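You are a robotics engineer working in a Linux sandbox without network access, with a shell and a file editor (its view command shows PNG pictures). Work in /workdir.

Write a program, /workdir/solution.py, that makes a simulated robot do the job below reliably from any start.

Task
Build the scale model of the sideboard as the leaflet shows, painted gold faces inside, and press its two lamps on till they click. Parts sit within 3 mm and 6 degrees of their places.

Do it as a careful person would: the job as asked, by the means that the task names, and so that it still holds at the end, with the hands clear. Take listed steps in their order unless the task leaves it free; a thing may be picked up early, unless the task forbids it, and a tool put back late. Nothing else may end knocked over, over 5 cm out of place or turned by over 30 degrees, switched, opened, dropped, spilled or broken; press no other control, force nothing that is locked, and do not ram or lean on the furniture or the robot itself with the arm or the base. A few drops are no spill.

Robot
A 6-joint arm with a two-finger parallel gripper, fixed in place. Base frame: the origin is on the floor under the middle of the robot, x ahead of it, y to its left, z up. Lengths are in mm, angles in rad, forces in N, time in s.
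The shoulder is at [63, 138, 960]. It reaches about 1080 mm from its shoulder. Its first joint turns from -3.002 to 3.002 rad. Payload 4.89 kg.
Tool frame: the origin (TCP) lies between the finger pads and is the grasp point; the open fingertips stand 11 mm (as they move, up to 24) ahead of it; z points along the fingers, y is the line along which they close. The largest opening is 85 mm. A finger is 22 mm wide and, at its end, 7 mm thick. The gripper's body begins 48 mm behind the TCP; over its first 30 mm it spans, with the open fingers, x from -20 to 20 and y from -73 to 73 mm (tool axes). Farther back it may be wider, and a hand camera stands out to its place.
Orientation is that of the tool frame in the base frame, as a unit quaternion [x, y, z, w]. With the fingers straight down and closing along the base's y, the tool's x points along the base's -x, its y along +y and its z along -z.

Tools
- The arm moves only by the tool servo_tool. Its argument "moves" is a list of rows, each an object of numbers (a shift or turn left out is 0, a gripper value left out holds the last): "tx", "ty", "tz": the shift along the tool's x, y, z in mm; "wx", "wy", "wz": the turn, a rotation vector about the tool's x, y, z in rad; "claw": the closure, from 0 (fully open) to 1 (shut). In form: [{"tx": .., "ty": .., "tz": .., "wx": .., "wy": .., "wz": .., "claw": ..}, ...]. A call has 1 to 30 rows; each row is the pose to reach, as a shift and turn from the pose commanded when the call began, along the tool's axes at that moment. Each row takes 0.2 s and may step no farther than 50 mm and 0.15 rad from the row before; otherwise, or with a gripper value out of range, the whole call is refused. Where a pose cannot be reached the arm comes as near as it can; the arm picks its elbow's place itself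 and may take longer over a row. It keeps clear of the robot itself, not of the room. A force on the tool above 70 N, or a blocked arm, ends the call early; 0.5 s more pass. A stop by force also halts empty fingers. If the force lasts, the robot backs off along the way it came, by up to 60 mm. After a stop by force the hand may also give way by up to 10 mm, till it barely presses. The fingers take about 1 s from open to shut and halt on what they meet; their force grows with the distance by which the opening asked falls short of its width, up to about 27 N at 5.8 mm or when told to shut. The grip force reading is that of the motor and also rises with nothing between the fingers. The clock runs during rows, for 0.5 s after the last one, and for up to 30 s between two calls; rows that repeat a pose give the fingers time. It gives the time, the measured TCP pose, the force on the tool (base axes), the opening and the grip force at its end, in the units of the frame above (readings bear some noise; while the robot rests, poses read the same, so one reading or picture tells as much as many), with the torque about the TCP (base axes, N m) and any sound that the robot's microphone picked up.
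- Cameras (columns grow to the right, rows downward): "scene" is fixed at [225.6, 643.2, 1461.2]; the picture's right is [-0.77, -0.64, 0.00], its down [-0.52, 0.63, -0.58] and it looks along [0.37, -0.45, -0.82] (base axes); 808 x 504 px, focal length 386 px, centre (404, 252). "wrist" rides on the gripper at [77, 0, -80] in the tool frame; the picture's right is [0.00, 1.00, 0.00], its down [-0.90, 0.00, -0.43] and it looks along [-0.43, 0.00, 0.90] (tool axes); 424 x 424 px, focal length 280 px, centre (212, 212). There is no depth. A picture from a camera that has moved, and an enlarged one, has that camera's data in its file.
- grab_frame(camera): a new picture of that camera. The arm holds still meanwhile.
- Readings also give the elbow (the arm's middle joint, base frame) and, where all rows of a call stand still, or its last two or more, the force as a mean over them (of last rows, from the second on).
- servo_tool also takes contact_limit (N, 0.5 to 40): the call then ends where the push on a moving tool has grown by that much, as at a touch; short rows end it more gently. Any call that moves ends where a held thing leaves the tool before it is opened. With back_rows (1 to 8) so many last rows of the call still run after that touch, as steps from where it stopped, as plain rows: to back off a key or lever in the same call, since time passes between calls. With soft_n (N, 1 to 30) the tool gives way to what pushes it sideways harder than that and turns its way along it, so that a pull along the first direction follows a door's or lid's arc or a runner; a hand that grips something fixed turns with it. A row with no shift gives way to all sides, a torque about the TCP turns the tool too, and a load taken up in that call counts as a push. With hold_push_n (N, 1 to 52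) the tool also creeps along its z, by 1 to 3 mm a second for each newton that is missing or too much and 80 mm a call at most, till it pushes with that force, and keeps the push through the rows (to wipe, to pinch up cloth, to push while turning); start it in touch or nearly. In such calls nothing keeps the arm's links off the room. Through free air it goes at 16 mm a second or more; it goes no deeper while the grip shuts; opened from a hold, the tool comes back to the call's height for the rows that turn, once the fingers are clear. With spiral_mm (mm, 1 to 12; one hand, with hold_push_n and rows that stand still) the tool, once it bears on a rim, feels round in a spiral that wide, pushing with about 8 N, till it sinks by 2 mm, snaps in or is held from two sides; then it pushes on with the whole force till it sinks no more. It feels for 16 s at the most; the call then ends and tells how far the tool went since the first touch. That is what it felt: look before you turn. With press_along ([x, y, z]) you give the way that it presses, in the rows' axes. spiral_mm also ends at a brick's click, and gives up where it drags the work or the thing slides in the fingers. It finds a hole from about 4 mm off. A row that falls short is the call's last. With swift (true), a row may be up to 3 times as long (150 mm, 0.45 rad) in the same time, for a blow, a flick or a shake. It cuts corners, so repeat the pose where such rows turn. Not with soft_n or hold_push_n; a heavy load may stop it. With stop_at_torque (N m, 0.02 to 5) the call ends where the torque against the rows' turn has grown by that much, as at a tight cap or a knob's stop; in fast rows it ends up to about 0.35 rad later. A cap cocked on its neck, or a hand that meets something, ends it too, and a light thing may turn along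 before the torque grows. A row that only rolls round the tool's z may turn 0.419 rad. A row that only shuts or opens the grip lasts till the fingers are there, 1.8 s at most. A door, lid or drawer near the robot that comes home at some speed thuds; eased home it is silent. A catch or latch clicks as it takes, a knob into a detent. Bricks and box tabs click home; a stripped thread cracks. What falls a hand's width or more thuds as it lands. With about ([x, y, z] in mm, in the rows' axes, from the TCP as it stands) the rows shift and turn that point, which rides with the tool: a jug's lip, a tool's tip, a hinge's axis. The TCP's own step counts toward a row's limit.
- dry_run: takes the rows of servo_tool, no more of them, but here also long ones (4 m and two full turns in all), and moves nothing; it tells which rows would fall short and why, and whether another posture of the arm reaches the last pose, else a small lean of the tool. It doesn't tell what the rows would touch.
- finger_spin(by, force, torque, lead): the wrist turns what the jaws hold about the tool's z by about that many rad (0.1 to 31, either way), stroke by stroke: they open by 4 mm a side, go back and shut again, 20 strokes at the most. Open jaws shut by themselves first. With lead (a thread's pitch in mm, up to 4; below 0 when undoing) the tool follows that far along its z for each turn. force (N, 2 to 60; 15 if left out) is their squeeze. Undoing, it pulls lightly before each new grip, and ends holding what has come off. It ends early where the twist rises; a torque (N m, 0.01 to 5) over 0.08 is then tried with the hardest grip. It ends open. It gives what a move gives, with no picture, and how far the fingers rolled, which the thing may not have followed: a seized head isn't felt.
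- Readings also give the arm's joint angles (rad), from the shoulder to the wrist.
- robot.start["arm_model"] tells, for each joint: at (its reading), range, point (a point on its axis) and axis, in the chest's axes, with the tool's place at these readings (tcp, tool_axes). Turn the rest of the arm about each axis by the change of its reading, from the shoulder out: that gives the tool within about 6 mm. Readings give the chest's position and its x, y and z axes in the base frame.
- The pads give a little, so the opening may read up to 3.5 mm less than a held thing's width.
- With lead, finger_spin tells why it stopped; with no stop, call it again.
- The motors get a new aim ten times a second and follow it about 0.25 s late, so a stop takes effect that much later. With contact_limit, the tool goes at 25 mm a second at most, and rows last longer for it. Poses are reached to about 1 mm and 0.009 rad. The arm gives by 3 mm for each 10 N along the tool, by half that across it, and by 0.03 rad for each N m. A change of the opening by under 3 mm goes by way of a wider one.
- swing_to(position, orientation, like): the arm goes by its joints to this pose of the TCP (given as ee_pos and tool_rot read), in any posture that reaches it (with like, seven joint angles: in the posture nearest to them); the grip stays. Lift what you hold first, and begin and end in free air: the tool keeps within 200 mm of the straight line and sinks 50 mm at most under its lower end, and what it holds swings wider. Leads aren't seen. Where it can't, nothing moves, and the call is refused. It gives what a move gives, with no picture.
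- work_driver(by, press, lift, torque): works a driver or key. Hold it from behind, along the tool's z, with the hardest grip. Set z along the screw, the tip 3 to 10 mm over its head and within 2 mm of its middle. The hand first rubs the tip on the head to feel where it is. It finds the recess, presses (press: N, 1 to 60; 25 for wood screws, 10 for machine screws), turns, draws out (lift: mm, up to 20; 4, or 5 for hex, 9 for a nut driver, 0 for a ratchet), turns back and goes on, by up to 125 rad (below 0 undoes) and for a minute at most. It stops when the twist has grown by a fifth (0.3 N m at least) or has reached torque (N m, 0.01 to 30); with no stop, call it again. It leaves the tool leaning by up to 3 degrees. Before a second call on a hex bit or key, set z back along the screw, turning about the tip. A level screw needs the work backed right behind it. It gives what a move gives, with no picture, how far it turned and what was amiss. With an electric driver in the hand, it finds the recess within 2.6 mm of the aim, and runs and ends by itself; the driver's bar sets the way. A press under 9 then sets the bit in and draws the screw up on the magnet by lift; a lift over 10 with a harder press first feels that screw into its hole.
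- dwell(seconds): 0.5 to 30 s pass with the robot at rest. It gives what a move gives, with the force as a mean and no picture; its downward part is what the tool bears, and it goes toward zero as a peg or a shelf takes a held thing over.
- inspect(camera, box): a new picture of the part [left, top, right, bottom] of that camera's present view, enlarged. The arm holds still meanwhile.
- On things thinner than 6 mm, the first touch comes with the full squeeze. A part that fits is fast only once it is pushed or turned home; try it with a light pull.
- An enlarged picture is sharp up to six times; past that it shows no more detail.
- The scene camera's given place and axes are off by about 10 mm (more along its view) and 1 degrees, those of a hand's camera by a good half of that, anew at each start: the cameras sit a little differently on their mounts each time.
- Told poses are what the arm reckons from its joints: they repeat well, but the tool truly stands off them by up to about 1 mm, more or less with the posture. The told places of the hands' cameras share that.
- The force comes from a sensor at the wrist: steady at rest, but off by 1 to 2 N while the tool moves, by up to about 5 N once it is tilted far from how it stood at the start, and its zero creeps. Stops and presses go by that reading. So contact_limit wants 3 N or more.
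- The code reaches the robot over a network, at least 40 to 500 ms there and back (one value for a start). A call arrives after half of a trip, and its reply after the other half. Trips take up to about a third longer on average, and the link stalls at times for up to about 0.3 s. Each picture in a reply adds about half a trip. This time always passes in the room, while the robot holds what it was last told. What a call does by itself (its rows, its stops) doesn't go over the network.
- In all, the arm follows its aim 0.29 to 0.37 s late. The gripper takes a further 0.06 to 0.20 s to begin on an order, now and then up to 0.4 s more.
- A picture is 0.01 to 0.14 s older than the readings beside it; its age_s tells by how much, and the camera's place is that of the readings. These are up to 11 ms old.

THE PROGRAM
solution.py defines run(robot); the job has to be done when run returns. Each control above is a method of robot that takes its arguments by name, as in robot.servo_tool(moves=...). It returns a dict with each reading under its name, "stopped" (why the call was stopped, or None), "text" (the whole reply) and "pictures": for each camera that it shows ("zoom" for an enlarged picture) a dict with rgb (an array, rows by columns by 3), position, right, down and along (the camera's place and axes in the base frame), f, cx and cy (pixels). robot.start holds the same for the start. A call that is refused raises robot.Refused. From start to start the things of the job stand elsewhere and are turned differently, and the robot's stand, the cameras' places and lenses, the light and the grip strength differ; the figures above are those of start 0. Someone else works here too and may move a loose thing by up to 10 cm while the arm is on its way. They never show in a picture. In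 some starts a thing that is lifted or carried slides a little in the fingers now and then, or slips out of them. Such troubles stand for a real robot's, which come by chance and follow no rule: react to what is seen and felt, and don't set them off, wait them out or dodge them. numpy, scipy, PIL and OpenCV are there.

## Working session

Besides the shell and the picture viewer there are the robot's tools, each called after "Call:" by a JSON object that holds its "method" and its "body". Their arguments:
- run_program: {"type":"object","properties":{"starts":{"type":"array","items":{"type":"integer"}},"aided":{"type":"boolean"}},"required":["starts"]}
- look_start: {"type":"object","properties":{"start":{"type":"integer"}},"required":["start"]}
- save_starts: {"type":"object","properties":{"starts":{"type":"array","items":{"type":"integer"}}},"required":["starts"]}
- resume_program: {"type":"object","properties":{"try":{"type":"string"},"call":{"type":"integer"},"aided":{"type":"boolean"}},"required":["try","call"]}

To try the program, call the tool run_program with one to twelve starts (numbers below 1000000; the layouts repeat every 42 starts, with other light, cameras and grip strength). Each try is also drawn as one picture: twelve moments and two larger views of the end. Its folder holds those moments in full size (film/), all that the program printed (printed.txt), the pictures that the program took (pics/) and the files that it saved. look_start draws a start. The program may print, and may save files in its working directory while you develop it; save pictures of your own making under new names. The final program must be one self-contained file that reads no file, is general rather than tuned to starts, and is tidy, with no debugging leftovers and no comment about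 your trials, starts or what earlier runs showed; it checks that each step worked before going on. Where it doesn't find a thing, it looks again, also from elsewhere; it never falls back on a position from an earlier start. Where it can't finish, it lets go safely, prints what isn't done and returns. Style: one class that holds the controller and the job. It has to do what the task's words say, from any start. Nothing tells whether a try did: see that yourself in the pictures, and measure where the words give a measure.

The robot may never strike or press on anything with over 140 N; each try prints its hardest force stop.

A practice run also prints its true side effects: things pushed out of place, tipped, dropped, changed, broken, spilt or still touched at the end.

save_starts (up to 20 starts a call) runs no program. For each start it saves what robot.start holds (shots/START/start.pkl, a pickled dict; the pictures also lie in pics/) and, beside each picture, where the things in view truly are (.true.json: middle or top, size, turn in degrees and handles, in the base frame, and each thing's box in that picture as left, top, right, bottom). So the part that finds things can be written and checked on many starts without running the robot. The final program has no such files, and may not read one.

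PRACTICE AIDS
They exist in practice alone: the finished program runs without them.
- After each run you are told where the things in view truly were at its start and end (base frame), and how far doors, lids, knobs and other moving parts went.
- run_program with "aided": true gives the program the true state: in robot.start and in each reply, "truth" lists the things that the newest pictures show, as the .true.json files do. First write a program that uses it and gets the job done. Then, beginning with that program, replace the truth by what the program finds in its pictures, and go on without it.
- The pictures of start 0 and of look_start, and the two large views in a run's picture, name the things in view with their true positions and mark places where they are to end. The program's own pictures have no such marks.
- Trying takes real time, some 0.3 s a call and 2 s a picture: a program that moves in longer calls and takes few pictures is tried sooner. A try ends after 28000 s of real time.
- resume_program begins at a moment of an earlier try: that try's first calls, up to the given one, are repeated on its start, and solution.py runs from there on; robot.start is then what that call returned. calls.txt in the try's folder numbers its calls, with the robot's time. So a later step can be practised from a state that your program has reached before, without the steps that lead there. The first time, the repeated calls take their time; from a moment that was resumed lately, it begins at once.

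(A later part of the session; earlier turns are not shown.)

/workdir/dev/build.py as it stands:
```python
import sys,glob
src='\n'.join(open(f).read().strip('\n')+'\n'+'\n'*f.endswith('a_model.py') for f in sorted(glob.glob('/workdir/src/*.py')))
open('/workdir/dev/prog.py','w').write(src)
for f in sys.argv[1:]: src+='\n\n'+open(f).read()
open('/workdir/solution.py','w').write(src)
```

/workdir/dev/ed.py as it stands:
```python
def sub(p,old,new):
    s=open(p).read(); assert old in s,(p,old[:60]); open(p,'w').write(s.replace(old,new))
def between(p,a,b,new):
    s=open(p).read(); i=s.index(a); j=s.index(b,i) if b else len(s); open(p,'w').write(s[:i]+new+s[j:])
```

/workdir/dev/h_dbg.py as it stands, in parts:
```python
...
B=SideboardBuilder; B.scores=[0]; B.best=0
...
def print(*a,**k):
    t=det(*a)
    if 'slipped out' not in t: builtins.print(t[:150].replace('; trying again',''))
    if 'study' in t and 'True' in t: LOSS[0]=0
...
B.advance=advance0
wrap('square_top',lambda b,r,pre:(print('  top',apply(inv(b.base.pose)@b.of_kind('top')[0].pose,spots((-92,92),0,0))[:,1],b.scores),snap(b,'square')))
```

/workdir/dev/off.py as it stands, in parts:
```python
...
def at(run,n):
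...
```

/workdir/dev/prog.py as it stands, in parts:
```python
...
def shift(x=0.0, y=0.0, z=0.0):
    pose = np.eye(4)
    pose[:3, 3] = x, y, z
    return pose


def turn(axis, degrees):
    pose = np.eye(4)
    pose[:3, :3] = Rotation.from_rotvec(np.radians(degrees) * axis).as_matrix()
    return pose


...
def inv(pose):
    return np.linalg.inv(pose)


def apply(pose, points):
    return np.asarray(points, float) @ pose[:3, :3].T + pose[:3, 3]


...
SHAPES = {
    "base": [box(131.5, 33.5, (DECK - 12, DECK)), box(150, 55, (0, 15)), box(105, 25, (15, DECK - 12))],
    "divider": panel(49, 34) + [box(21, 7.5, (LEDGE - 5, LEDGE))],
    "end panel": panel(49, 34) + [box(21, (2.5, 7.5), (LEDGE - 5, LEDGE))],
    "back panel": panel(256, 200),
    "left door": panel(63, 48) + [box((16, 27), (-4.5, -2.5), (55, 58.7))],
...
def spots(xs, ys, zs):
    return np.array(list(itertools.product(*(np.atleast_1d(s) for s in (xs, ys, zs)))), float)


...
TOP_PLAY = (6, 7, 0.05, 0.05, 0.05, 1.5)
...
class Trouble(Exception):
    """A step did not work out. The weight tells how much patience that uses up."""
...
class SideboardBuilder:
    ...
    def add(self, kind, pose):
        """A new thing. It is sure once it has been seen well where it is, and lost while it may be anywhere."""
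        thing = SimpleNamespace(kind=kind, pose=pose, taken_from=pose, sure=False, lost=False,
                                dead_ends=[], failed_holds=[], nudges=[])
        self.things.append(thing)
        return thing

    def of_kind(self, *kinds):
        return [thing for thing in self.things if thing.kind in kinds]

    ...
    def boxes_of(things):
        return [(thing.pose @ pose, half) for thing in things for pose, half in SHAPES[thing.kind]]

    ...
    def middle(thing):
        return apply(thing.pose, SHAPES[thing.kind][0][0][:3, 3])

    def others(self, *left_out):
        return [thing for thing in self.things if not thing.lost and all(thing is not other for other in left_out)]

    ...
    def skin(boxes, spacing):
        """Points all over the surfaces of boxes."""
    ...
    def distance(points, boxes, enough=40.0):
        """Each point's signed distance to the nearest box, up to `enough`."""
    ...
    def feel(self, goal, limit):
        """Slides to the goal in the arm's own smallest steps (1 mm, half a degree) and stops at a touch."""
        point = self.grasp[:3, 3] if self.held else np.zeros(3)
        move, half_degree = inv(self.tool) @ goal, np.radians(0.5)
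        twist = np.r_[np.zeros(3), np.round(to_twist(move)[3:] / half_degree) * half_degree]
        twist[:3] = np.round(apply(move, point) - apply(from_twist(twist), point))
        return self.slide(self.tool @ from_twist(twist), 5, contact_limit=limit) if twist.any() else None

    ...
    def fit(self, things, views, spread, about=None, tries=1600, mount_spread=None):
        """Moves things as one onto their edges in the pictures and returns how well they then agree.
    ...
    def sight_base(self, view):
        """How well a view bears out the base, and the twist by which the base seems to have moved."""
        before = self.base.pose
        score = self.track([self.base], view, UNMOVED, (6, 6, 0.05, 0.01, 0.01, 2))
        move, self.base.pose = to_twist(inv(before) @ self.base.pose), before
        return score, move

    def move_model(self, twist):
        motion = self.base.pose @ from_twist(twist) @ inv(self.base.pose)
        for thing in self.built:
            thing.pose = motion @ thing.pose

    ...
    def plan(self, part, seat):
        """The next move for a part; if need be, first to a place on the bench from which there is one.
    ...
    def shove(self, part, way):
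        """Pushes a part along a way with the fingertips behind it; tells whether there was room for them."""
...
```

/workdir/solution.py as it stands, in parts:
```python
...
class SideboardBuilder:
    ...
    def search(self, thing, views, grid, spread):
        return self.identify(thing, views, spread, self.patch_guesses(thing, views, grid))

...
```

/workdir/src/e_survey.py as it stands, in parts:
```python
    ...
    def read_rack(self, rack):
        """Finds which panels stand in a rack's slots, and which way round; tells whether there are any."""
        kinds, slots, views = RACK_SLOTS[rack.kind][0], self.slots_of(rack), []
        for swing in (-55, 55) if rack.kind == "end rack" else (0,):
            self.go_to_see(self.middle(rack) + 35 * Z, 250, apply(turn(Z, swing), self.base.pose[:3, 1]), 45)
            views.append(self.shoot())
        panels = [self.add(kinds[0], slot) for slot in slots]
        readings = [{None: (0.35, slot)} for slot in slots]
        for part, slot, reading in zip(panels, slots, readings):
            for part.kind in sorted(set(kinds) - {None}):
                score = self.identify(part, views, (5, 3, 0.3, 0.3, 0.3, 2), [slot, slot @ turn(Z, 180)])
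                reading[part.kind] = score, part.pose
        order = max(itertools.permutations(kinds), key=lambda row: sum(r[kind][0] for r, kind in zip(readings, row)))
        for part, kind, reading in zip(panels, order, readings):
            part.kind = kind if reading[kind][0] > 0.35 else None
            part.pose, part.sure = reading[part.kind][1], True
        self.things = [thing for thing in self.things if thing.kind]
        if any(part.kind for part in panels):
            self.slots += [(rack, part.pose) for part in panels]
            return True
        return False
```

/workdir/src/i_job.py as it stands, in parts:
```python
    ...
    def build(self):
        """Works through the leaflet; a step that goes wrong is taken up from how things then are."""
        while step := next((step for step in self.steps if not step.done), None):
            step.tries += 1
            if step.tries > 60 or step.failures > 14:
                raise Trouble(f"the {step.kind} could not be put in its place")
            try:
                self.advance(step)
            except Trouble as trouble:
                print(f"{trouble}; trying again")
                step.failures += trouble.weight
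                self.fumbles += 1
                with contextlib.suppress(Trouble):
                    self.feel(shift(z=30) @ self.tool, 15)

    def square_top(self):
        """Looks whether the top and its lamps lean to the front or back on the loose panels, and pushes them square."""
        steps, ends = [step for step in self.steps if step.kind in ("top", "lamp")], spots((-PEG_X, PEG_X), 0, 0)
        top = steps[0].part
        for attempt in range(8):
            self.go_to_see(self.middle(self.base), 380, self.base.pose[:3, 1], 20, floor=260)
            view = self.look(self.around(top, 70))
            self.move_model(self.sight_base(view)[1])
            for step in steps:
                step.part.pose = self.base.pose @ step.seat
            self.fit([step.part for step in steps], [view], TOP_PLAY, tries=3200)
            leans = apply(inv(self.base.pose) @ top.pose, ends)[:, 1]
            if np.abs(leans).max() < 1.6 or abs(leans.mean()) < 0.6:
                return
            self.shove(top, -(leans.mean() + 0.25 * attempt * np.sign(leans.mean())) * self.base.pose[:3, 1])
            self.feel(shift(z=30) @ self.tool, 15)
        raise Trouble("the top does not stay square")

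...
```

```bash
cd /workdir; sed -i 's/(5, 3, 0.3, 0.3, 0.3, 2), \[slot/(9, 3, 0.3, 0.3, 0.3, 2), [slot/' src/e_survey.py; python3 dev/build.py; cd dev; cat > t42.py <<'E'
from off import *
import glob,os,sys
E=[]
for pat in sys.argv[1:]:
  for d in sorted(glob.glob('/workdir/runs/'+pat)):
    run=os.path.basename(d); f=sorted(glob.glob(d+'/v*square.jpg'))
    if not f: continue
    n=int(f[-1].split('/v')[-1][:3]); b,v=at(run,n)
    steps=[s for s in b.steps if s.kind in('top','lamp')]; top=steps[0].part; ends=spots((-92,92),0,0)
    b.move_model(b.sight_base(v)[1])
    for s in steps: s.part.pose=b.base.pose@s.seat
    b.fit([s.part for s in steps],[v],TOP_PLAY,tries=3200)
    off=(apply(inv(b.base.pose)@top.pose,ends)-ends)[:,:2]
    c=lambda name:[np.array(t['centre']) for t in b.truth if name in t['name']]
    ref=np.mean(c('base')+c('divider')*0,0); tru=(np.mean(c('model top')+c('lamp'),0)-ref)@b.base.pose[:3,:2]
    print(run,off.mean(0),'max',np.linalg.norm(off,axis=1).max().round(1),'true',tru); E.append(off.mean(0)-tru)
print(np.mean(E,0).round(2),np.std(E,0).round(2))
E
python3 t42.py '045*' '046*' '050*'
```

```text
045_start101 [0.  0.6] max 0.7 true [-0.  0.]
045_start102 [-0.2  0.4] max 0.8 true [-0.2 -0.2]
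045_start103 [ 0.7 -0.4] max 0.9 true [ 0.9 -0.9]
045_start134 [-0.6  0.7] max 1.2 true [-1.2  0.2]
045_start96 [0.7 0.3] max 0.9 true [ 0.7 -0.7]
045_start98 [-1.2  1.2] max 1.7 true [-0.7  0.7]
046_start126 [0.9 1.2] max 1.7 true [1.2 0.2]
046_start127 [-0.2  1. ] max 1.2 true [-0.9  0.5]
046_start128 [0.3 0.5] max 0.8 true [0. 0.]
046_start129 [-0.6  0.9] max 1.2 true [-0.7  0.7]
046_start130 [0.7 1.2] max 1.5 true [0.7 0.7]
046_start131 [ 0.2 -0. ] max 1.0 true [ 0.2 -0.7]
046_start132 [-0.7  0.8] max 1.3 true [-0.9  0.9]
046_start133 [-0.4  0.8] max 1.1 true [-0.9  0.5]
046_start135 [-0.3 -0. ] max 0.7 true [-0.2 -0.7]
046_start136 [-0.4  0.1] max 0.5 true [0. 0.]
046_start137 [-0.   0.7] max 0.7 true [-0.  0.]
050_start138 [-0.1  0.9] max 1.3 true [-0.5  0.5]
050_start139 [-0.2  0.7] max 1.1 true [-0.2 -0.2]
050_start140 [-0.3  0.4] max 0.8 true [0. 0.]
050_start141 [-0.9  1.2] max 1.7 true [-1.2  1.2]
050_start142 [-1.5  0.9] max 1.8 true [-1.4  0. ]
050_start143 [-0.5  0.3] max 0.6 true [-0.2 -0.2]
050_start144 [-0.9  1.5] max 1.8 true [-1.4  1.4]
050_start145 [-0.1  0.3] max 0.4 true [0. 0.]
050_start168 [0.4 0.6] max 0.8 true [0.5 0.5]
050_start169 [-0.6  1. ] max 1.2 true [-0.7  0.7]
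050_start260 [-0.1  0.1] max 0.4 true [0. 0.]
050_start266 [-0.3 -0.9] max 1.4 true [-0.2 -1.6]
[0.  0.5] [0.3 0.3]
```

```bash
cd /workdir; python3 - <<'E'
import sys; sys.path.insert(0,'dev')
from ed import *
sub('src/i_job.py','"""Looks whether the top and its lamps lean to the front or back on the loose panels, and pushes them square."""','"""Looks whether the top and its lamps stand aside on the loose panels, and pushes them square."""')
between('src/i_job.py','            leans = apply(inv(self.base.pose) @ top.pose, ends)[:, 1]','            self.feel(shift(z=30) @ self.tool, 15)\n        raise Trouble("the top does','''            offsets = (apply(inv(self.base.pose) @ top.pose, ends) - ends)[:, :2]
            axis = np.argmax(np.abs(offsets.mean(0)))
            aside = offsets[:, axis].mean()
            if np.linalg.norm(offsets, axis=1).max() < 1.75 or abs(aside) < 0.6:
                return
            self.shove(top, -(aside + 0.25 * attempt * np.sign(aside)) * self.base.pose[:3, axis])
''')
sub('dev/h_dbg.py',"print('  top',apply(inv(b.base.pose)@b.of_kind('top')[0].pose,spots((-92,92),0,0))[:,1],b.scores)","print('  top',(apply(inv(b.base.pose)@b.of_kind('top')[0].pose,spots((-92,92),0,0))-spots((-92,92),0,0))[:,:2].ravel(),b.scores)")
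E
sed -n '/def square_top/,/stay square/p' src/i_job.py; ls runs/050_start142 | tail -4; cat dev/mkres.py; cat dev/x2.py | head -20
```

```text
    def square_top(self):
        """Looks whether the top and its lamps stand aside on the loose panels, and pushes them square."""
        steps, ends = [step for step in self.steps if step.kind in ("top", "lamp")], spots((-PEG_X, PEG_X), 0, 0)
        top = steps[0].part
        for attempt in range(8):
            self.go_to_see(self.middle(self.base), 380, self.base.pose[:3, 1], 20, floor=260)
            view = self.look(self.around(top, 70))
            self.move_model(self.sight_base(view)[1])
            for step in steps:
                step.part.pose = self.base.pose @ step.seat
            self.fit([step.part for step in steps], [view], TOP_PLAY, tries=3200)
            offsets = (apply(inv(self.base.pose) @ top.pose, ends) - ends)[:, :2]
            axis = np.argmax(np.abs(offsets.mean(0)))
            aside = offsets[:, axis].mean()
            if np.linalg.norm(offsets, axis=1).max() < 1.75 or abs(aside) < 0.6:
                return
            self.shove(top, -(aside + 0.25 * attempt * np.sign(aside)) * self.base.pose[:3, axis])
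            self.feel(shift(z=30) @ self.tool, 15)
        raise Trouble("the top does not stay square")
v145_aimlamp.jpg
v146_aimlamp.jpg
v146_checklamp.jpg
v147_square.jpg
# usage: mkres.py rundir viewnumber  -> dev/h_res.py (restores the builder's state at that picture)
import sys,pickle,base64,zlib
d=pickle.load(open(f'/workdir/runs/{sys.argv[1]}/log.pkl','rb'))
st=[l for l in d['log'] if l['n']==int(sys.argv[2])][0]['state']
p=d['start']['pictures']['wrist'] if 'wrist' in d['start']['pictures'] else d['wrist0']
import numpy as np
def plain(o):
    if isinstance(o,np.ndarray): return ('nd',o.tolist())
    if isinstance(o,np.generic): return o.item()
    if isinstance(o,dict): return {k:plain(v) for k,v in o.items()}
    if isinstance(o,list): return [plain(v) for v in o]
    if isinstance(o,tuple): return tuple(plain(v) for v in o)
    if type(o).__name__=='SimpleNamespace': return ('ns',plain(vars(o)))
    return o
st['wrist']={k:(v if k!='rgb' else v.shape) for k,v in p.items()}; st['n']=int(sys.argv[2])
open('/workdir/dev/h_res.py','w').write('import base64,zlib,pickle\nRES=pickle.loads(zlib.decompress(base64.b64decode(%r)))\n'%base64.b64encode(zlib.compress(pickle.dumps(plain(st)))))
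print('call',st['call'],'held',st['held'],'built',st['built'])
_track=B.fit
def track(b,things,view,*a,**k):
    r=_track(b,things,view,*a,**k)
    if things[0].kind=='top' and len(things)==3:
        P=spots((-92,92),0,0); T=inv(b.base.pose)@things[0].pose
        tr=lambda n:[t for t in TRUTH[0] if n in t['name']]
        tb=np.array(tr('base')[0]['centre']); R=b.base.pose[:3,:3].T
        lam=sorted([R@(np.array(t['centre'])-tb) for t in tr('lamp')],key=lambda c:c[0])
        print(f'top v{b.last.n} {r:.2f}',(apply(T,P)-P)[:,:2].ravel(),'true',(np.array(lam)-P)[:,:2].ravel() if len(lam)==2 else None); snap(b,'sq',things[0])
    return r
B.fit=track
def experiment(b):
    try: b.square_top()
    except Trouble as e: print(e)
    top=b.of_kind('top')[0]; U,V=b.base.pose[:3,:2].T
    for way,aside in ((3*V,0),(-4*V,0),(-2*V,0),(5*V,0),(-5*V,0),(2*V,0)):
        print('disturb',b.base.pose[:3,:3].T@way,b.shove(top,way),b.reading['force']); b.feel(shift(z=30)@b.tool,15)
        try: b.square_top()
        except Trouble as e: print(e)
    b.withdraw()
```

```bash
cd /workdir; python3 dev/mkres.py 050_start142 147; sed -i 's/for way,aside in .*/for way,aside in ((-3*U,0),(4*U,0),(3*U,0),(-4*U,0),(-3*V,0)):/' dev/x2.py; python3 dev/build.py dev/h_res.py dev/h_dbg.py dev/x2.py
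```

```text
call 402 held [] built [1, 19, 11, 12, 14, 15, 13, 7, 9, 10, 8, 16, 18, 17]
```

Call:
{"method": "resume_program", "body": {"try": "runs/050_start142", "call": 402, "aided": true}}

```text
start 142: the program ran to its end; ended at 927 s after 76 calls; force stops 0; side effects: none; picture: runs/051_start142/film.png
truly, at the start (base frame, mm): model end panel middle [755.0, 419.0, 782.0], turned 45.0 degrees; model end panel middle [843.0, 331.0, 782.0], turned -135.0 degrees; model divider middle [617.0, 555.0, 758.0], turned -21.0 degrees; model shelf middle [679.0, 318.0, 757.0], turned 45.0 degrees; model shelf middle [741.0, 253.0, 757.0], turned 40.0 degrees; long model panel middle [626.0, 612.0, 782.0], turned -45.0 degrees; left-hand model door middle [363.0, 731.0, 782.0], turned -45.0 degrees; left-hand model door middle [374.0, 834.0, 782.0], turned -45.0 degrees; right-hand model door middle [293.0, 802.0, 782.0], turned -45.0 degrees; right-hand model door middle [441.0, 766.0, 782.0], turned -45.0 degrees; model top middle [470.0, 412.0, 751.0], turned -51.0 degrees; model lamp middle [340.0, 555.0, 784.0], turned 148.0 degrees; model lamp middle [381.0, 925.0, 784.0], turned -171.0 degrees; model base middle [534.0, 520.0, 766.0], turned -45.0 degrees
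truly, at the end (base frame, mm): long model panel middle [553.0, 540.0, 818.0], turned -45.0 degrees; left-hand model door middle [446.0, 567.0, 818.0], turned -45.0 degrees; left-hand model door middle [536.0, 477.0, 818.0], turned -45.0 degrees; right-hand model door middle [582.0, 432.0, 818.0], turned -45.0 degrees; right-hand model door middle [491.0, 522.0, 818.0], turned -45.0 degrees; model top middle [532.0, 520.0, 857.0], turned -45.0 degrees; model lamp middle [598.0, 455.0, 904.0], turned 145.0 degrees; model lamp middle [467.0, 585.0, 904.0], turned 146.0 degrees; model base middle [534.0, 520.0, 766.0], turned -45.0 degrees
top v148 0.72 [-1.6 1.4 -1.6 1.2] true [-1.3 0.6 -1.5 -0.6]
top v150 0.72 [-0.6 1.2 -0.6 1.] true [-0.6 1.2 -0.8 0.2]
 top [-0.6 1.2 -0.6 1.] [0.87, 0.72]
disturb [-3. -0. 0.] True [-1.1, 0.3, 0.3]
top v152 0.71 [-1.5 1.2 -1.5 1.] true [-1.3 0.6 -1.5 -0.6]
top v154 0.74 [-0.8 1.1 -0.8 1.1] true [-0.6 1.2 -0.8 0.2]
 top [-0.8 1.1 -0.8 1.1] [0.87, 0.74]
disturb [4. 0. -0.] True [-0.8, 0.1, 0.2]
top v156 0.71 [-0.5 0.9 -0.5 1.1] true [0.1 0.5 -0.1 -0.5]
 top [-0.5 0.9 -0.5 1.1] [0.88, 0.71]
disturb [3. 0. -0.] True [-1.0, 0.2, -0.2]
top v158 0.73 [-0.7 1.1 -0.7 1.1] true [-0.6 1.2 -0.8 0.2]
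 top [-0.7 1.1 -0.7 1.1] [0.87, 0.73]
disturb [-4. 0. 0.] True [-1.1, 0.0, 0.1]
top v160 0.71 [-1.5 0.9 -1.5 0.9] true [-1.3 0.5 -1.5 -0.5]
top v162 0.71 [-1.1 0.9 -1.1 1.2] true [-0.6 1.2 -0.8 0.3]
 top [-1.1 0.9 -1.1 1.2] [0.87, 0.71]
disturb [0. -3. -0.] True [-0.9, 0.3, 0.8]
top v164 0.71 [-1.2 -2.6 -1.2 -2.3] true [-0.6 -3. -1.5 -3.4]
top v166 0.72 [-1. -0.9 -1. -0.8] true [-1.3 -0.7 -0.8 -1.4]
 top [-1. -0.9 -1. -0.8] [0.86, 0.72]
JUDGE 0.0 0.1 0.1 0.9 0.7 0.7 1.0 0.7 0.7 0.2 2.5 1.1 1.9
t 927.0 cpu 8 calls 478 pics 167
```

```bash
cd /workdir; cat > dev/h_move.py <<'E'
_take0=B.take; MOVED=set()
def take0(b,part,hold):
    if part.kind in ('top','lamp','divider','shelf') and id(part) not in MOVED:
        MOVED.add(id(part)); rng=np.random.default_rng(NC[0]+int(b.base.pose[0,3]))
        for _ in range(60):
            a=rng.uniform(0,6.28); d=rng.uniform(15,100); c=b.middle(part)
            pose=shift(*c)@shift(d*np.cos(a),d*np.sin(a))@turn(Z,rng.uniform(-20,20))@shift(*-c)@part.pose
            sk=apply(pose,b.skin(SHAPES[part.kind],6))
            if b.distance(sk,b.boxes_of(b.others(part,b.bench))).min()>(5 if part.kind!='shelf' else -2):
                old=part.pose; part.pose=pose; seat=[s.seat for s in b.steps if s.part is part][0]
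                m=b.plan(part,seat)
                if m: print(f'MOVE {part.kind} {d:.0f}'); return
                part.pose=old
    return _take0(b,part,hold)
_put0=B.put
def put0(b,part,target):
    if b.held: return _put0(b,part,target)
B.take=take0; B.put=put0
E
python3 dev/build.py dev/h_dbg.py dev/h_move.py; python3 dev/replay.py 020_start5 17; tail -3 /tmp/rep/detail.txt | cut -c1-200
```

```text
 lamp [-293.1 -46.5 0.5 91. 0.1] False
 divider [433. 12.2 2.4 -116.4 88.1] False
 base v17 True 0.14 [0. 0. 0.]
```

Call:
{"method": "run_program", "body": {"starts": [170,171,172,173], "aided": true}}

```text
start 170: the program ran to its end; ended at 1208 s after 519 calls; force stops 0; side effects: none; picture: runs/052_start170/film.png
truly, at the start (base frame, mm): model end panel middle [755.0, 278.0, 782.0], turned 45.0 degrees; model end panel middle [843.0, 189.0, 782.0], turned -135.0 degrees; model divider middle [707.0, 301.0, 758.0], turned 36.0 degrees; model shelf middle [680.0, 181.0, 757.0], turned 45.0 degrees; model shelf middle [743.0, 112.0, 757.0], turned 48.0 degrees; long model panel middle [626.0, 470.0, 782.0], turned -45.0 degrees; left-hand model door middle [363.0, 590.0, 782.0], turned -45.0 degrees; left-hand model door middle [374.0, 692.0, 782.0], turned -45.0 degrees; right-hand model door middle [293.0, 660.0, 782.0], turned -45.0 degrees; right-hand model door middle [441.0, 625.0, 782.0], turned -45.0 degrees; model top middle [400.0, 296.0, 751.0], turned -47.0 degrees; model lamp middle [349.0, 526.0, 784.0], turned 90.0 degrees; model lamp middle [543.0, 625.0, 784.0], turned -67.0 degrees; model base middle [534.0, 378.0, 766.0], turned -45.0 degrees
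truly, at the end (base frame, mm): model end panel middle [621.0, 291.0, 818.0], turned 45.0 degrees; left-hand model door middle [446.0, 426.0, 818.0], turned -45.0 degrees; left-hand model door middle [536.0, 335.0, 818.0], turned -45.0 degrees; right-hand model door middle [582.0, 290.0, 818.0], turned -45.0 degrees; right-hand model door middle [491.0, 381.0, 818.0], turned -45.0 degrees; model top middle [535.0, 378.0, 856.0], turned 135.0 degrees; model lamp middle [470.0, 443.0, 904.0], turned 171.0 degrees; model lamp middle [600.0, 313.0, 904.0], turned 46.0 degrees; model base middle [534.0, 378.0, 766.0], turned -45.0 degrees
MOVE divider 98
the divider is no longer where it was
 study v24 divider False 0.13 [221.6 121.9 12.1 -179.8 86.3] true-est [45.1 7. -80.9] tilt 90/86
MOVE shelf 86
the shelf is no longer where it was
 study v56 shelf False 0.11 [172.8 -45.6 2.9 -89.7 7.3] true-est [-8.3 67.9 20.6] tilt 0/7
MOVE shelf 83
the shelf is no longer where it was
 study v75 shelf False 0.07 [384.3 -59.4 10.1 -87.4 10.] true-est [-20.1 -45. 13.2] tilt 0/10
MOVE top 35
the top is no longer where it was
 study v142 top False 0.29 [ 28.8 -155.5 9.2 -2.2 1.2] true-est [-65.3 -1.3 0.4] tilt 0/1
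MOVE lamp 64
the lamp is no longer where it was
 study v160 lamp False 0.03 [-148.1 263.4 -4.5 53.6 7.] true-est [-77. -39.4 4.9] tilt 0/7
MOVE lamp 45
the lamp is no longer where it was
 study v178 lamp False 0.04 [-292.7 -30.9 5.4 73.6 9.8] true-est [18.3 -47. 3.5] tilt 0/10
 top [1. 1.2 1. 0.9] [0.87, 0.76]
The sideboard is built.
JUDGE 0.0 0.1 0.1 0.7 0.7 0.7 0.2 0.7 0.4 0.2 1.1 0.9 1.1
t 1208.0 cpu 370 calls 519 pics 196

start 171: the program ran to its end; ended at 1348 s after 529 calls; force stops 0; side effects: none; picture: runs/052_start171/film.png
truly, at the start (base frame, mm): model end panel middle [790.0, 242.0, 782.0], turned 45.0 degrees; model end panel middle [879.0, 154.0, 782.0], turned -135.0 degrees; model divider middle [895.0, 305.0, 747.0], turned 29.0 degrees; model shelf middle [712.0, 146.0, 757.0], turned 43.0 degrees; model shelf middle [778.0, 78.0, 757.0], turned 45.0 degrees; long model panel middle [661.0, 435.0, 782.0], turned -45.0 degrees; left-hand model door middle [399.0, 554.0, 782.0], turned -45.0 degrees; left-hand model door middle [409.0, 657.0, 782.0], turned -45.0 degrees; right-hand model door middle [328.0, 625.0, 782.0], turned -45.0 degrees; right-hand model door middle [477.0, 590.0, 782.0], turned -45.0 degrees; model top middle [451.0, 234.0, 751.0], turned -43.0 degrees; model lamp middle [313.0, 446.0, 784.0], turned 40.0 degrees; model lamp middle [523.0, 612.0, 784.0], turned 176.0 degrees; model base middle [569.0, 343.0, 766.0], turned -45.0 degrees
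truly, at the end (base frame, mm): model end panel middle [482.0, 430.0, 818.0], turned -135.0 degrees; long model panel middle [589.0, 363.0, 818.0], turned -45.0 degrees; left-hand model door middle [481.0, 391.0, 818.0], turned -45.0 degrees; left-hand model door middle [572.0, 300.0, 818.0], turned -45.0 degrees; right-hand model door middle [618.0, 255.0, 818.0], turned -45.0 degrees; right-hand model door middle [527.0, 345.0, 818.0], turned -45.0 degrees; model top middle [570.0, 344.0, 856.0], turned 135.0 degrees; model lamp middle [505.0, 409.0, 904.0], turned 151.0 degrees; model lamp middle [635.0, 279.0, 904.0], turned -143.0 degrees; model base middle [569.0, 343.0, 766.0], turned -45.0 degrees
MOVE divider 37
the divider is no longer where it was
 study v23 divider False 0.12 [208.7 218.8 9.8 73.1 95.6] true-est [-2.7 2.5 26.5] tilt 98/96
MOVE shelf 72
the shelf is no longer where it was
 study v66 shelf False 0.04 [183.8 -17.4 16.4 -106. 4.4] true-est [6.2 60.6 -3.6] tilt 0/4
MOVE shelf 67
the shelf is no longer where it was
 study v85 shelf False 0.10 [381.7 -38.6 9.6 -89.9 9.4] true-est [ 3.3 -44.8 12.5] tilt 0/9
MOVE top 30
the top is no longer where it was
MOVE lamp 60
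the lamp is no longer where it was
 study v161 lamp False 0.02 [-253.7 213.3 2.9 75.8 12.7] true-est [-41. -35.4 9.7] tilt 0/13
MOVE lamp 56
the lamp is no longer where it was
 study v183 lamp False 0.02 [-291.2 -63.4 5.4 59.3 10.5] true-est [-14.9 -49.1 3.2] tilt 0/11
 top [-0.4 1.5 -0.4 1.6] [0.86, 0.71]
The sideboard is built.
JUDGE 0.0 0.1 1.1 0.9 0.7 0.9 0.2 0.4 1.0 1.0 1.5 1.4 1.4
t 1347.5 cpu 360 calls 529 pics 199

start 172: the program ran to its end; ended at 1486 s after 549 calls; force stops 0; side effects: none; picture: runs/052_start172/film.png
truly, at the start (base frame, mm): model end panel middle [826.0, 278.0, 782.0], turned 45.0 degrees; model end panel middle [914.0, 189.0, 782.0], turned -135.0 degrees; model divider middle [750.0, 510.0, 747.0], turned 145.0 degrees; model shelf middle [750.0, 171.0, 757.0], turned 39.0 degrees; model shelf middle [813.0, 113.0, 757.0], turned 45.0 degrees; long model panel middle [697.0, 470.0, 782.0], turned -45.0 degrees; left-hand model door middle [434.0, 590.0, 782.0], turned -45.0 degrees; left-hand model door middle [445.0, 692.0, 782.0], turned -45.0 degrees; right-hand model door middle [363.0, 660.0, 782.0], turned -45.0 degrees; right-hand model door middle [512.0, 625.0, 782.0], turned -45.0 degrees; model top middle [473.0, 326.0, 751.0], turned -42.0 degrees; model lamp middle [305.0, 475.0, 784.0], turned -12.0 degrees; model lamp middle [213.0, 614.0, 784.0], turned 118.0 degrees; model base middle [605.0, 378.0, 766.0], turned -45.0 degrees
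truly, at the end (base frame, mm): model end panel middle [518.0, 465.0, 818.0], turned -135.0 degrees; long model panel middle [624.0, 397.0, 818.0], turned -45.0 degrees; left-hand model door middle [516.0, 426.0, 818.0], turned -45.0 degrees; left-hand model door middle [607.0, 335.0, 818.0], turned -45.0 degrees; right-hand model door middle [652.0, 289.0, 818.0], turned -45.0 degrees; right-hand model door middle [562.0, 380.0, 818.0], turned -45.0 degrees; model top middle [605.0, 377.0, 856.0], turned -46.0 degrees; model lamp middle [669.0, 311.0, 904.0], turned 77.0 degrees; model lamp middle [541.0, 443.0, 904.0], turned -141.0 degrees; model base middle [604.0, 378.0, 766.0], turned -45.0 degrees
MOVE divider 61
the divider is no longer where it was
 study v23 divider False 0.08 [-44.1 240.1 4.9 0.2 87.1] true-est [50.4 9.8 19.1] tilt 98/87
MOVE shelf 90
the shelf is no longer where it was
 study v63 shelf False 0.02 [265.7 -141.2 13.4 -120.7 7.2] true-est [-74.5 -65.6 12.1] tilt 0/7
MOVE shelf 83
the shelf is no longer where it was
 study v82 shelf False 0.04 [403.7 -74.4 2. -93.4 4.9] true-est [-31.1 -71. 20.] tilt 0/5
MOVE top 66
the top is no longer where it was
MOVE lamp 47
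the lamp is no longer where it was
 study v164 lamp False 0.03 [-333.5 -158.1 4.6 -62.5 7.8] true-est [11.9 46.3 2.3] tilt 0/8
MOVE lamp 48
the lamp is no longer where it was
 study v185 lamp False 0.02 [-425.7 -74.3 -1.2 58.4 3.7] true-est [-43.6 -0.5 0.1] tilt 0/4
 top [0.6 1.2 0.6 -0.6] [0.87, 0.75]
The sideboard is built.
JUDGE 1.4 0.9 1.1 2.4 0.9 0.7 0.2 0.4 1.0 0.8 1.5 1.9 2.1
t 1485.8 cpu 387 calls 549 pics 205

start 173: the program ran to its end; ended at 1471 s after 566 calls; force stops 0; side effects: none; picture: runs/052_start173/film.png
truly, at the start (base frame, mm): model end panel middle [755.0, 278.0, 782.0], turned 45.0 degrees; model end panel middle [843.0, 189.0, 782.0], turned -135.0 degrees; model divider middle [839.0, 106.0, 748.0], turned -161.0 degrees; model shelf middle [679.0, 177.0, 757.0], turned 45.0 degrees; model shelf middle [742.0, 113.0, 757.0], turned 45.0 degrees; long model panel middle [626.0, 470.0, 782.0], turned -45.0 degrees; left-hand model door middle [363.0, 590.0, 782.0], turned -45.0 degrees; left-hand model door middle [374.0, 692.0, 782.0], turned -45.0 degrees; right-hand model door middle [293.0, 660.0, 782.0], turned -45.0 degrees; right-hand model door middle [441.0, 625.0, 782.0], turned -45.0 degrees; model top middle [460.0, 254.0, 751.0], turned -40.0 degrees; model lamp middle [352.0, 788.0, 784.0], turned 109.0 degrees; model lamp middle [294.0, 553.0, 784.0], turned 158.0 degrees; model base middle [534.0, 378.0, 766.0], turned -45.0 degrees
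truly, at the end (base frame, mm): model end panel middle [447.0, 465.0, 818.0], turned -135.0 degrees; long model panel middle [554.0, 398.0, 818.0], turned -45.0 degrees; left-hand model door middle [445.0, 426.0, 818.0], turned -45.0 degrees; left-hand model door middle [536.0, 335.0, 818.0], turned -45.0 degrees; right-hand model door middle [581.0, 290.0, 818.0], turned -45.0 degrees; right-hand model door middle [491.0, 381.0, 818.0], turned -45.0 degrees; model top middle [534.0, 378.0, 856.0], turned 135.0 degrees; model lamp middle [469.0, 442.0, 904.0], turned 95.0 degrees; model lamp middle [600.0, 313.0, 904.0], turned -102.0 degrees; model base middle [534.0, 378.0, 766.0], turned -45.0 degrees
MOVE divider 88
the divider is no longer where it was
 study v23 divider False 0.09 [442.2 6.2 7.5 71.6 91.8] true-est [ 4.1 0.1 -63.9] tilt 88/92
MOVE shelf 68
the shelf is no longer where it was
 study v58 shelf False 0.28 [244.3 -76.3 15.7 -90.6 3.1] true-est [-35.9 -0.6 0.4] tilt 0/3
MOVE shelf 83
the shelf is no longer where it was
 study v78 shelf False 0.09 [380.2 -10.2 20.2 -90.1 14.5] true-est [31.4 -45.3 6.4] tilt 0/15
 LOST #292 left door w5 at [-270. 32. 52.]
 study v112 left door True 0.64 [-271.3 31. 21.9 -1.2 10.3] true-est [-0.9 0.1 -0.1] tilt 10/10
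MOVE top 57
the top is no longer where it was
 study v159 top False 0.11 [ 84.6 -219.5 1.3 -0.3 0.2] true-est [-50.2 78.6 8.5] tilt 0/0
MOVE lamp 43
the lamp is no longer where it was
 study v181 lamp False 0.04 [-279.5 4.2 -2.2 83.6 5.5] true-est [-53.7 12. -1.4] tilt 0/6
MOVE lamp 41
the lamp is no longer where it was
 study v199 lamp False 0.09 [-392.4 155.6 -2.8 59.3 12.] true-est [-6.9 34.8 -3.3] tilt 0/12
 top [0.9 -0.6 0.9 1.1] [0.87, 0.71]
The sideboard is built.
JUDGE 0.0 0.1 0.9 2.2 2.2 0.9 0.8 0.7 0.4 1.0 0.5 0.9 1.1
t 1470.7 cpu 443 calls 566 pics 216
```

```bash
cd /workdir; python3 dev/build.py; wc solution.py; awk 'length>120{print FILENAME": "FNR}' solution.py; python3 - <<'E'
import ast,re,collections
src=open('/workdir/solution.py').read(); t=ast.parse(src)
names=collections.Counter(re.findall(r'[A-Za-z_]\w*',src))
for n in ast.walk(t):
    if isinstance(n,(ast.FunctionDef,ast.ClassDef)) and names[n.name]<2 and not n.name.startswith('__'): print('unused def',n.name)
    if isinstance(n,ast.Name) and isinstance(n.ctx,ast.Store) and names[n.id]<2 and n.id!='_': print('unused name',n.id,n.lineno)
    if isinstance(n,ast.Attribute) and isinstance(n.ctx,ast.Store) and names[n.attr]<2: print('unused attr',n.attr,n.lineno)
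    if isinstance(n,ast.FunctionDef):
        st={x.id for x in ast.walk(n) if isinstance(x,ast.Name) and isinstance(x.ctx,ast.Store)}|{a.arg for a in n.args.args}
        ld={x.id for x in ast.walk(n) if isinstance(x,ast.Name) and isinstance(x.ctx,ast.Load)}
        for v in st-ld-{'_','self'}: print('unused local',n.name,v)
print([l for l in src.split('\n') if re.search(r'\b(trial|debug|truth|TODO|start \d|run \d)',l,re.I)])
print(re.findall(r'print\(.*',src))
E
ls runs/050_start139/pics | tail -5; ls -d runs/0[0-3]* | tail -40 | tr '\n' ' '
```

```text
  1938  12820 105478 solution.py
[]
['print(f"{trouble}; trying again")', 'print("The sideboard is built.")', 'print(f"Stopped: {trouble}. Not done:", ", ".join(step.kind for step in self.steps if not step.done))']
415_zoom.png
421_wrist.json
421_wrist.png
423_wrist.json
423_wrist.png
runs/027_start17 runs/028_start42 runs/028_start43 runs/028_start44 runs/028_start45 runs/029_start46 runs/029_start47 runs/029_start48 runs/029_start49 runs/030_start47 runs/031_start47 runs/032_start50 runs/032_start51 runs/032_start52 runs/032_start53 runs/033_start52 runs/034_start50 runs/035_start50 runs/036_start56 runs/036_start57 runs/036_start58 runs/036_start60 runs/037_start54 runs/037_start56 runs/037_start59 runs/037_start60 runs/037_start61 runs/037_start92 runs/038_start84 runs/038_start85 runs/038_start86 runs/038_start87 runs/038_start94 runs/038_start95 runs/039_start88 runs/039_start89 runs/039_start90 runs/039_start91 runs/039_start93 runs/039_start94 
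```

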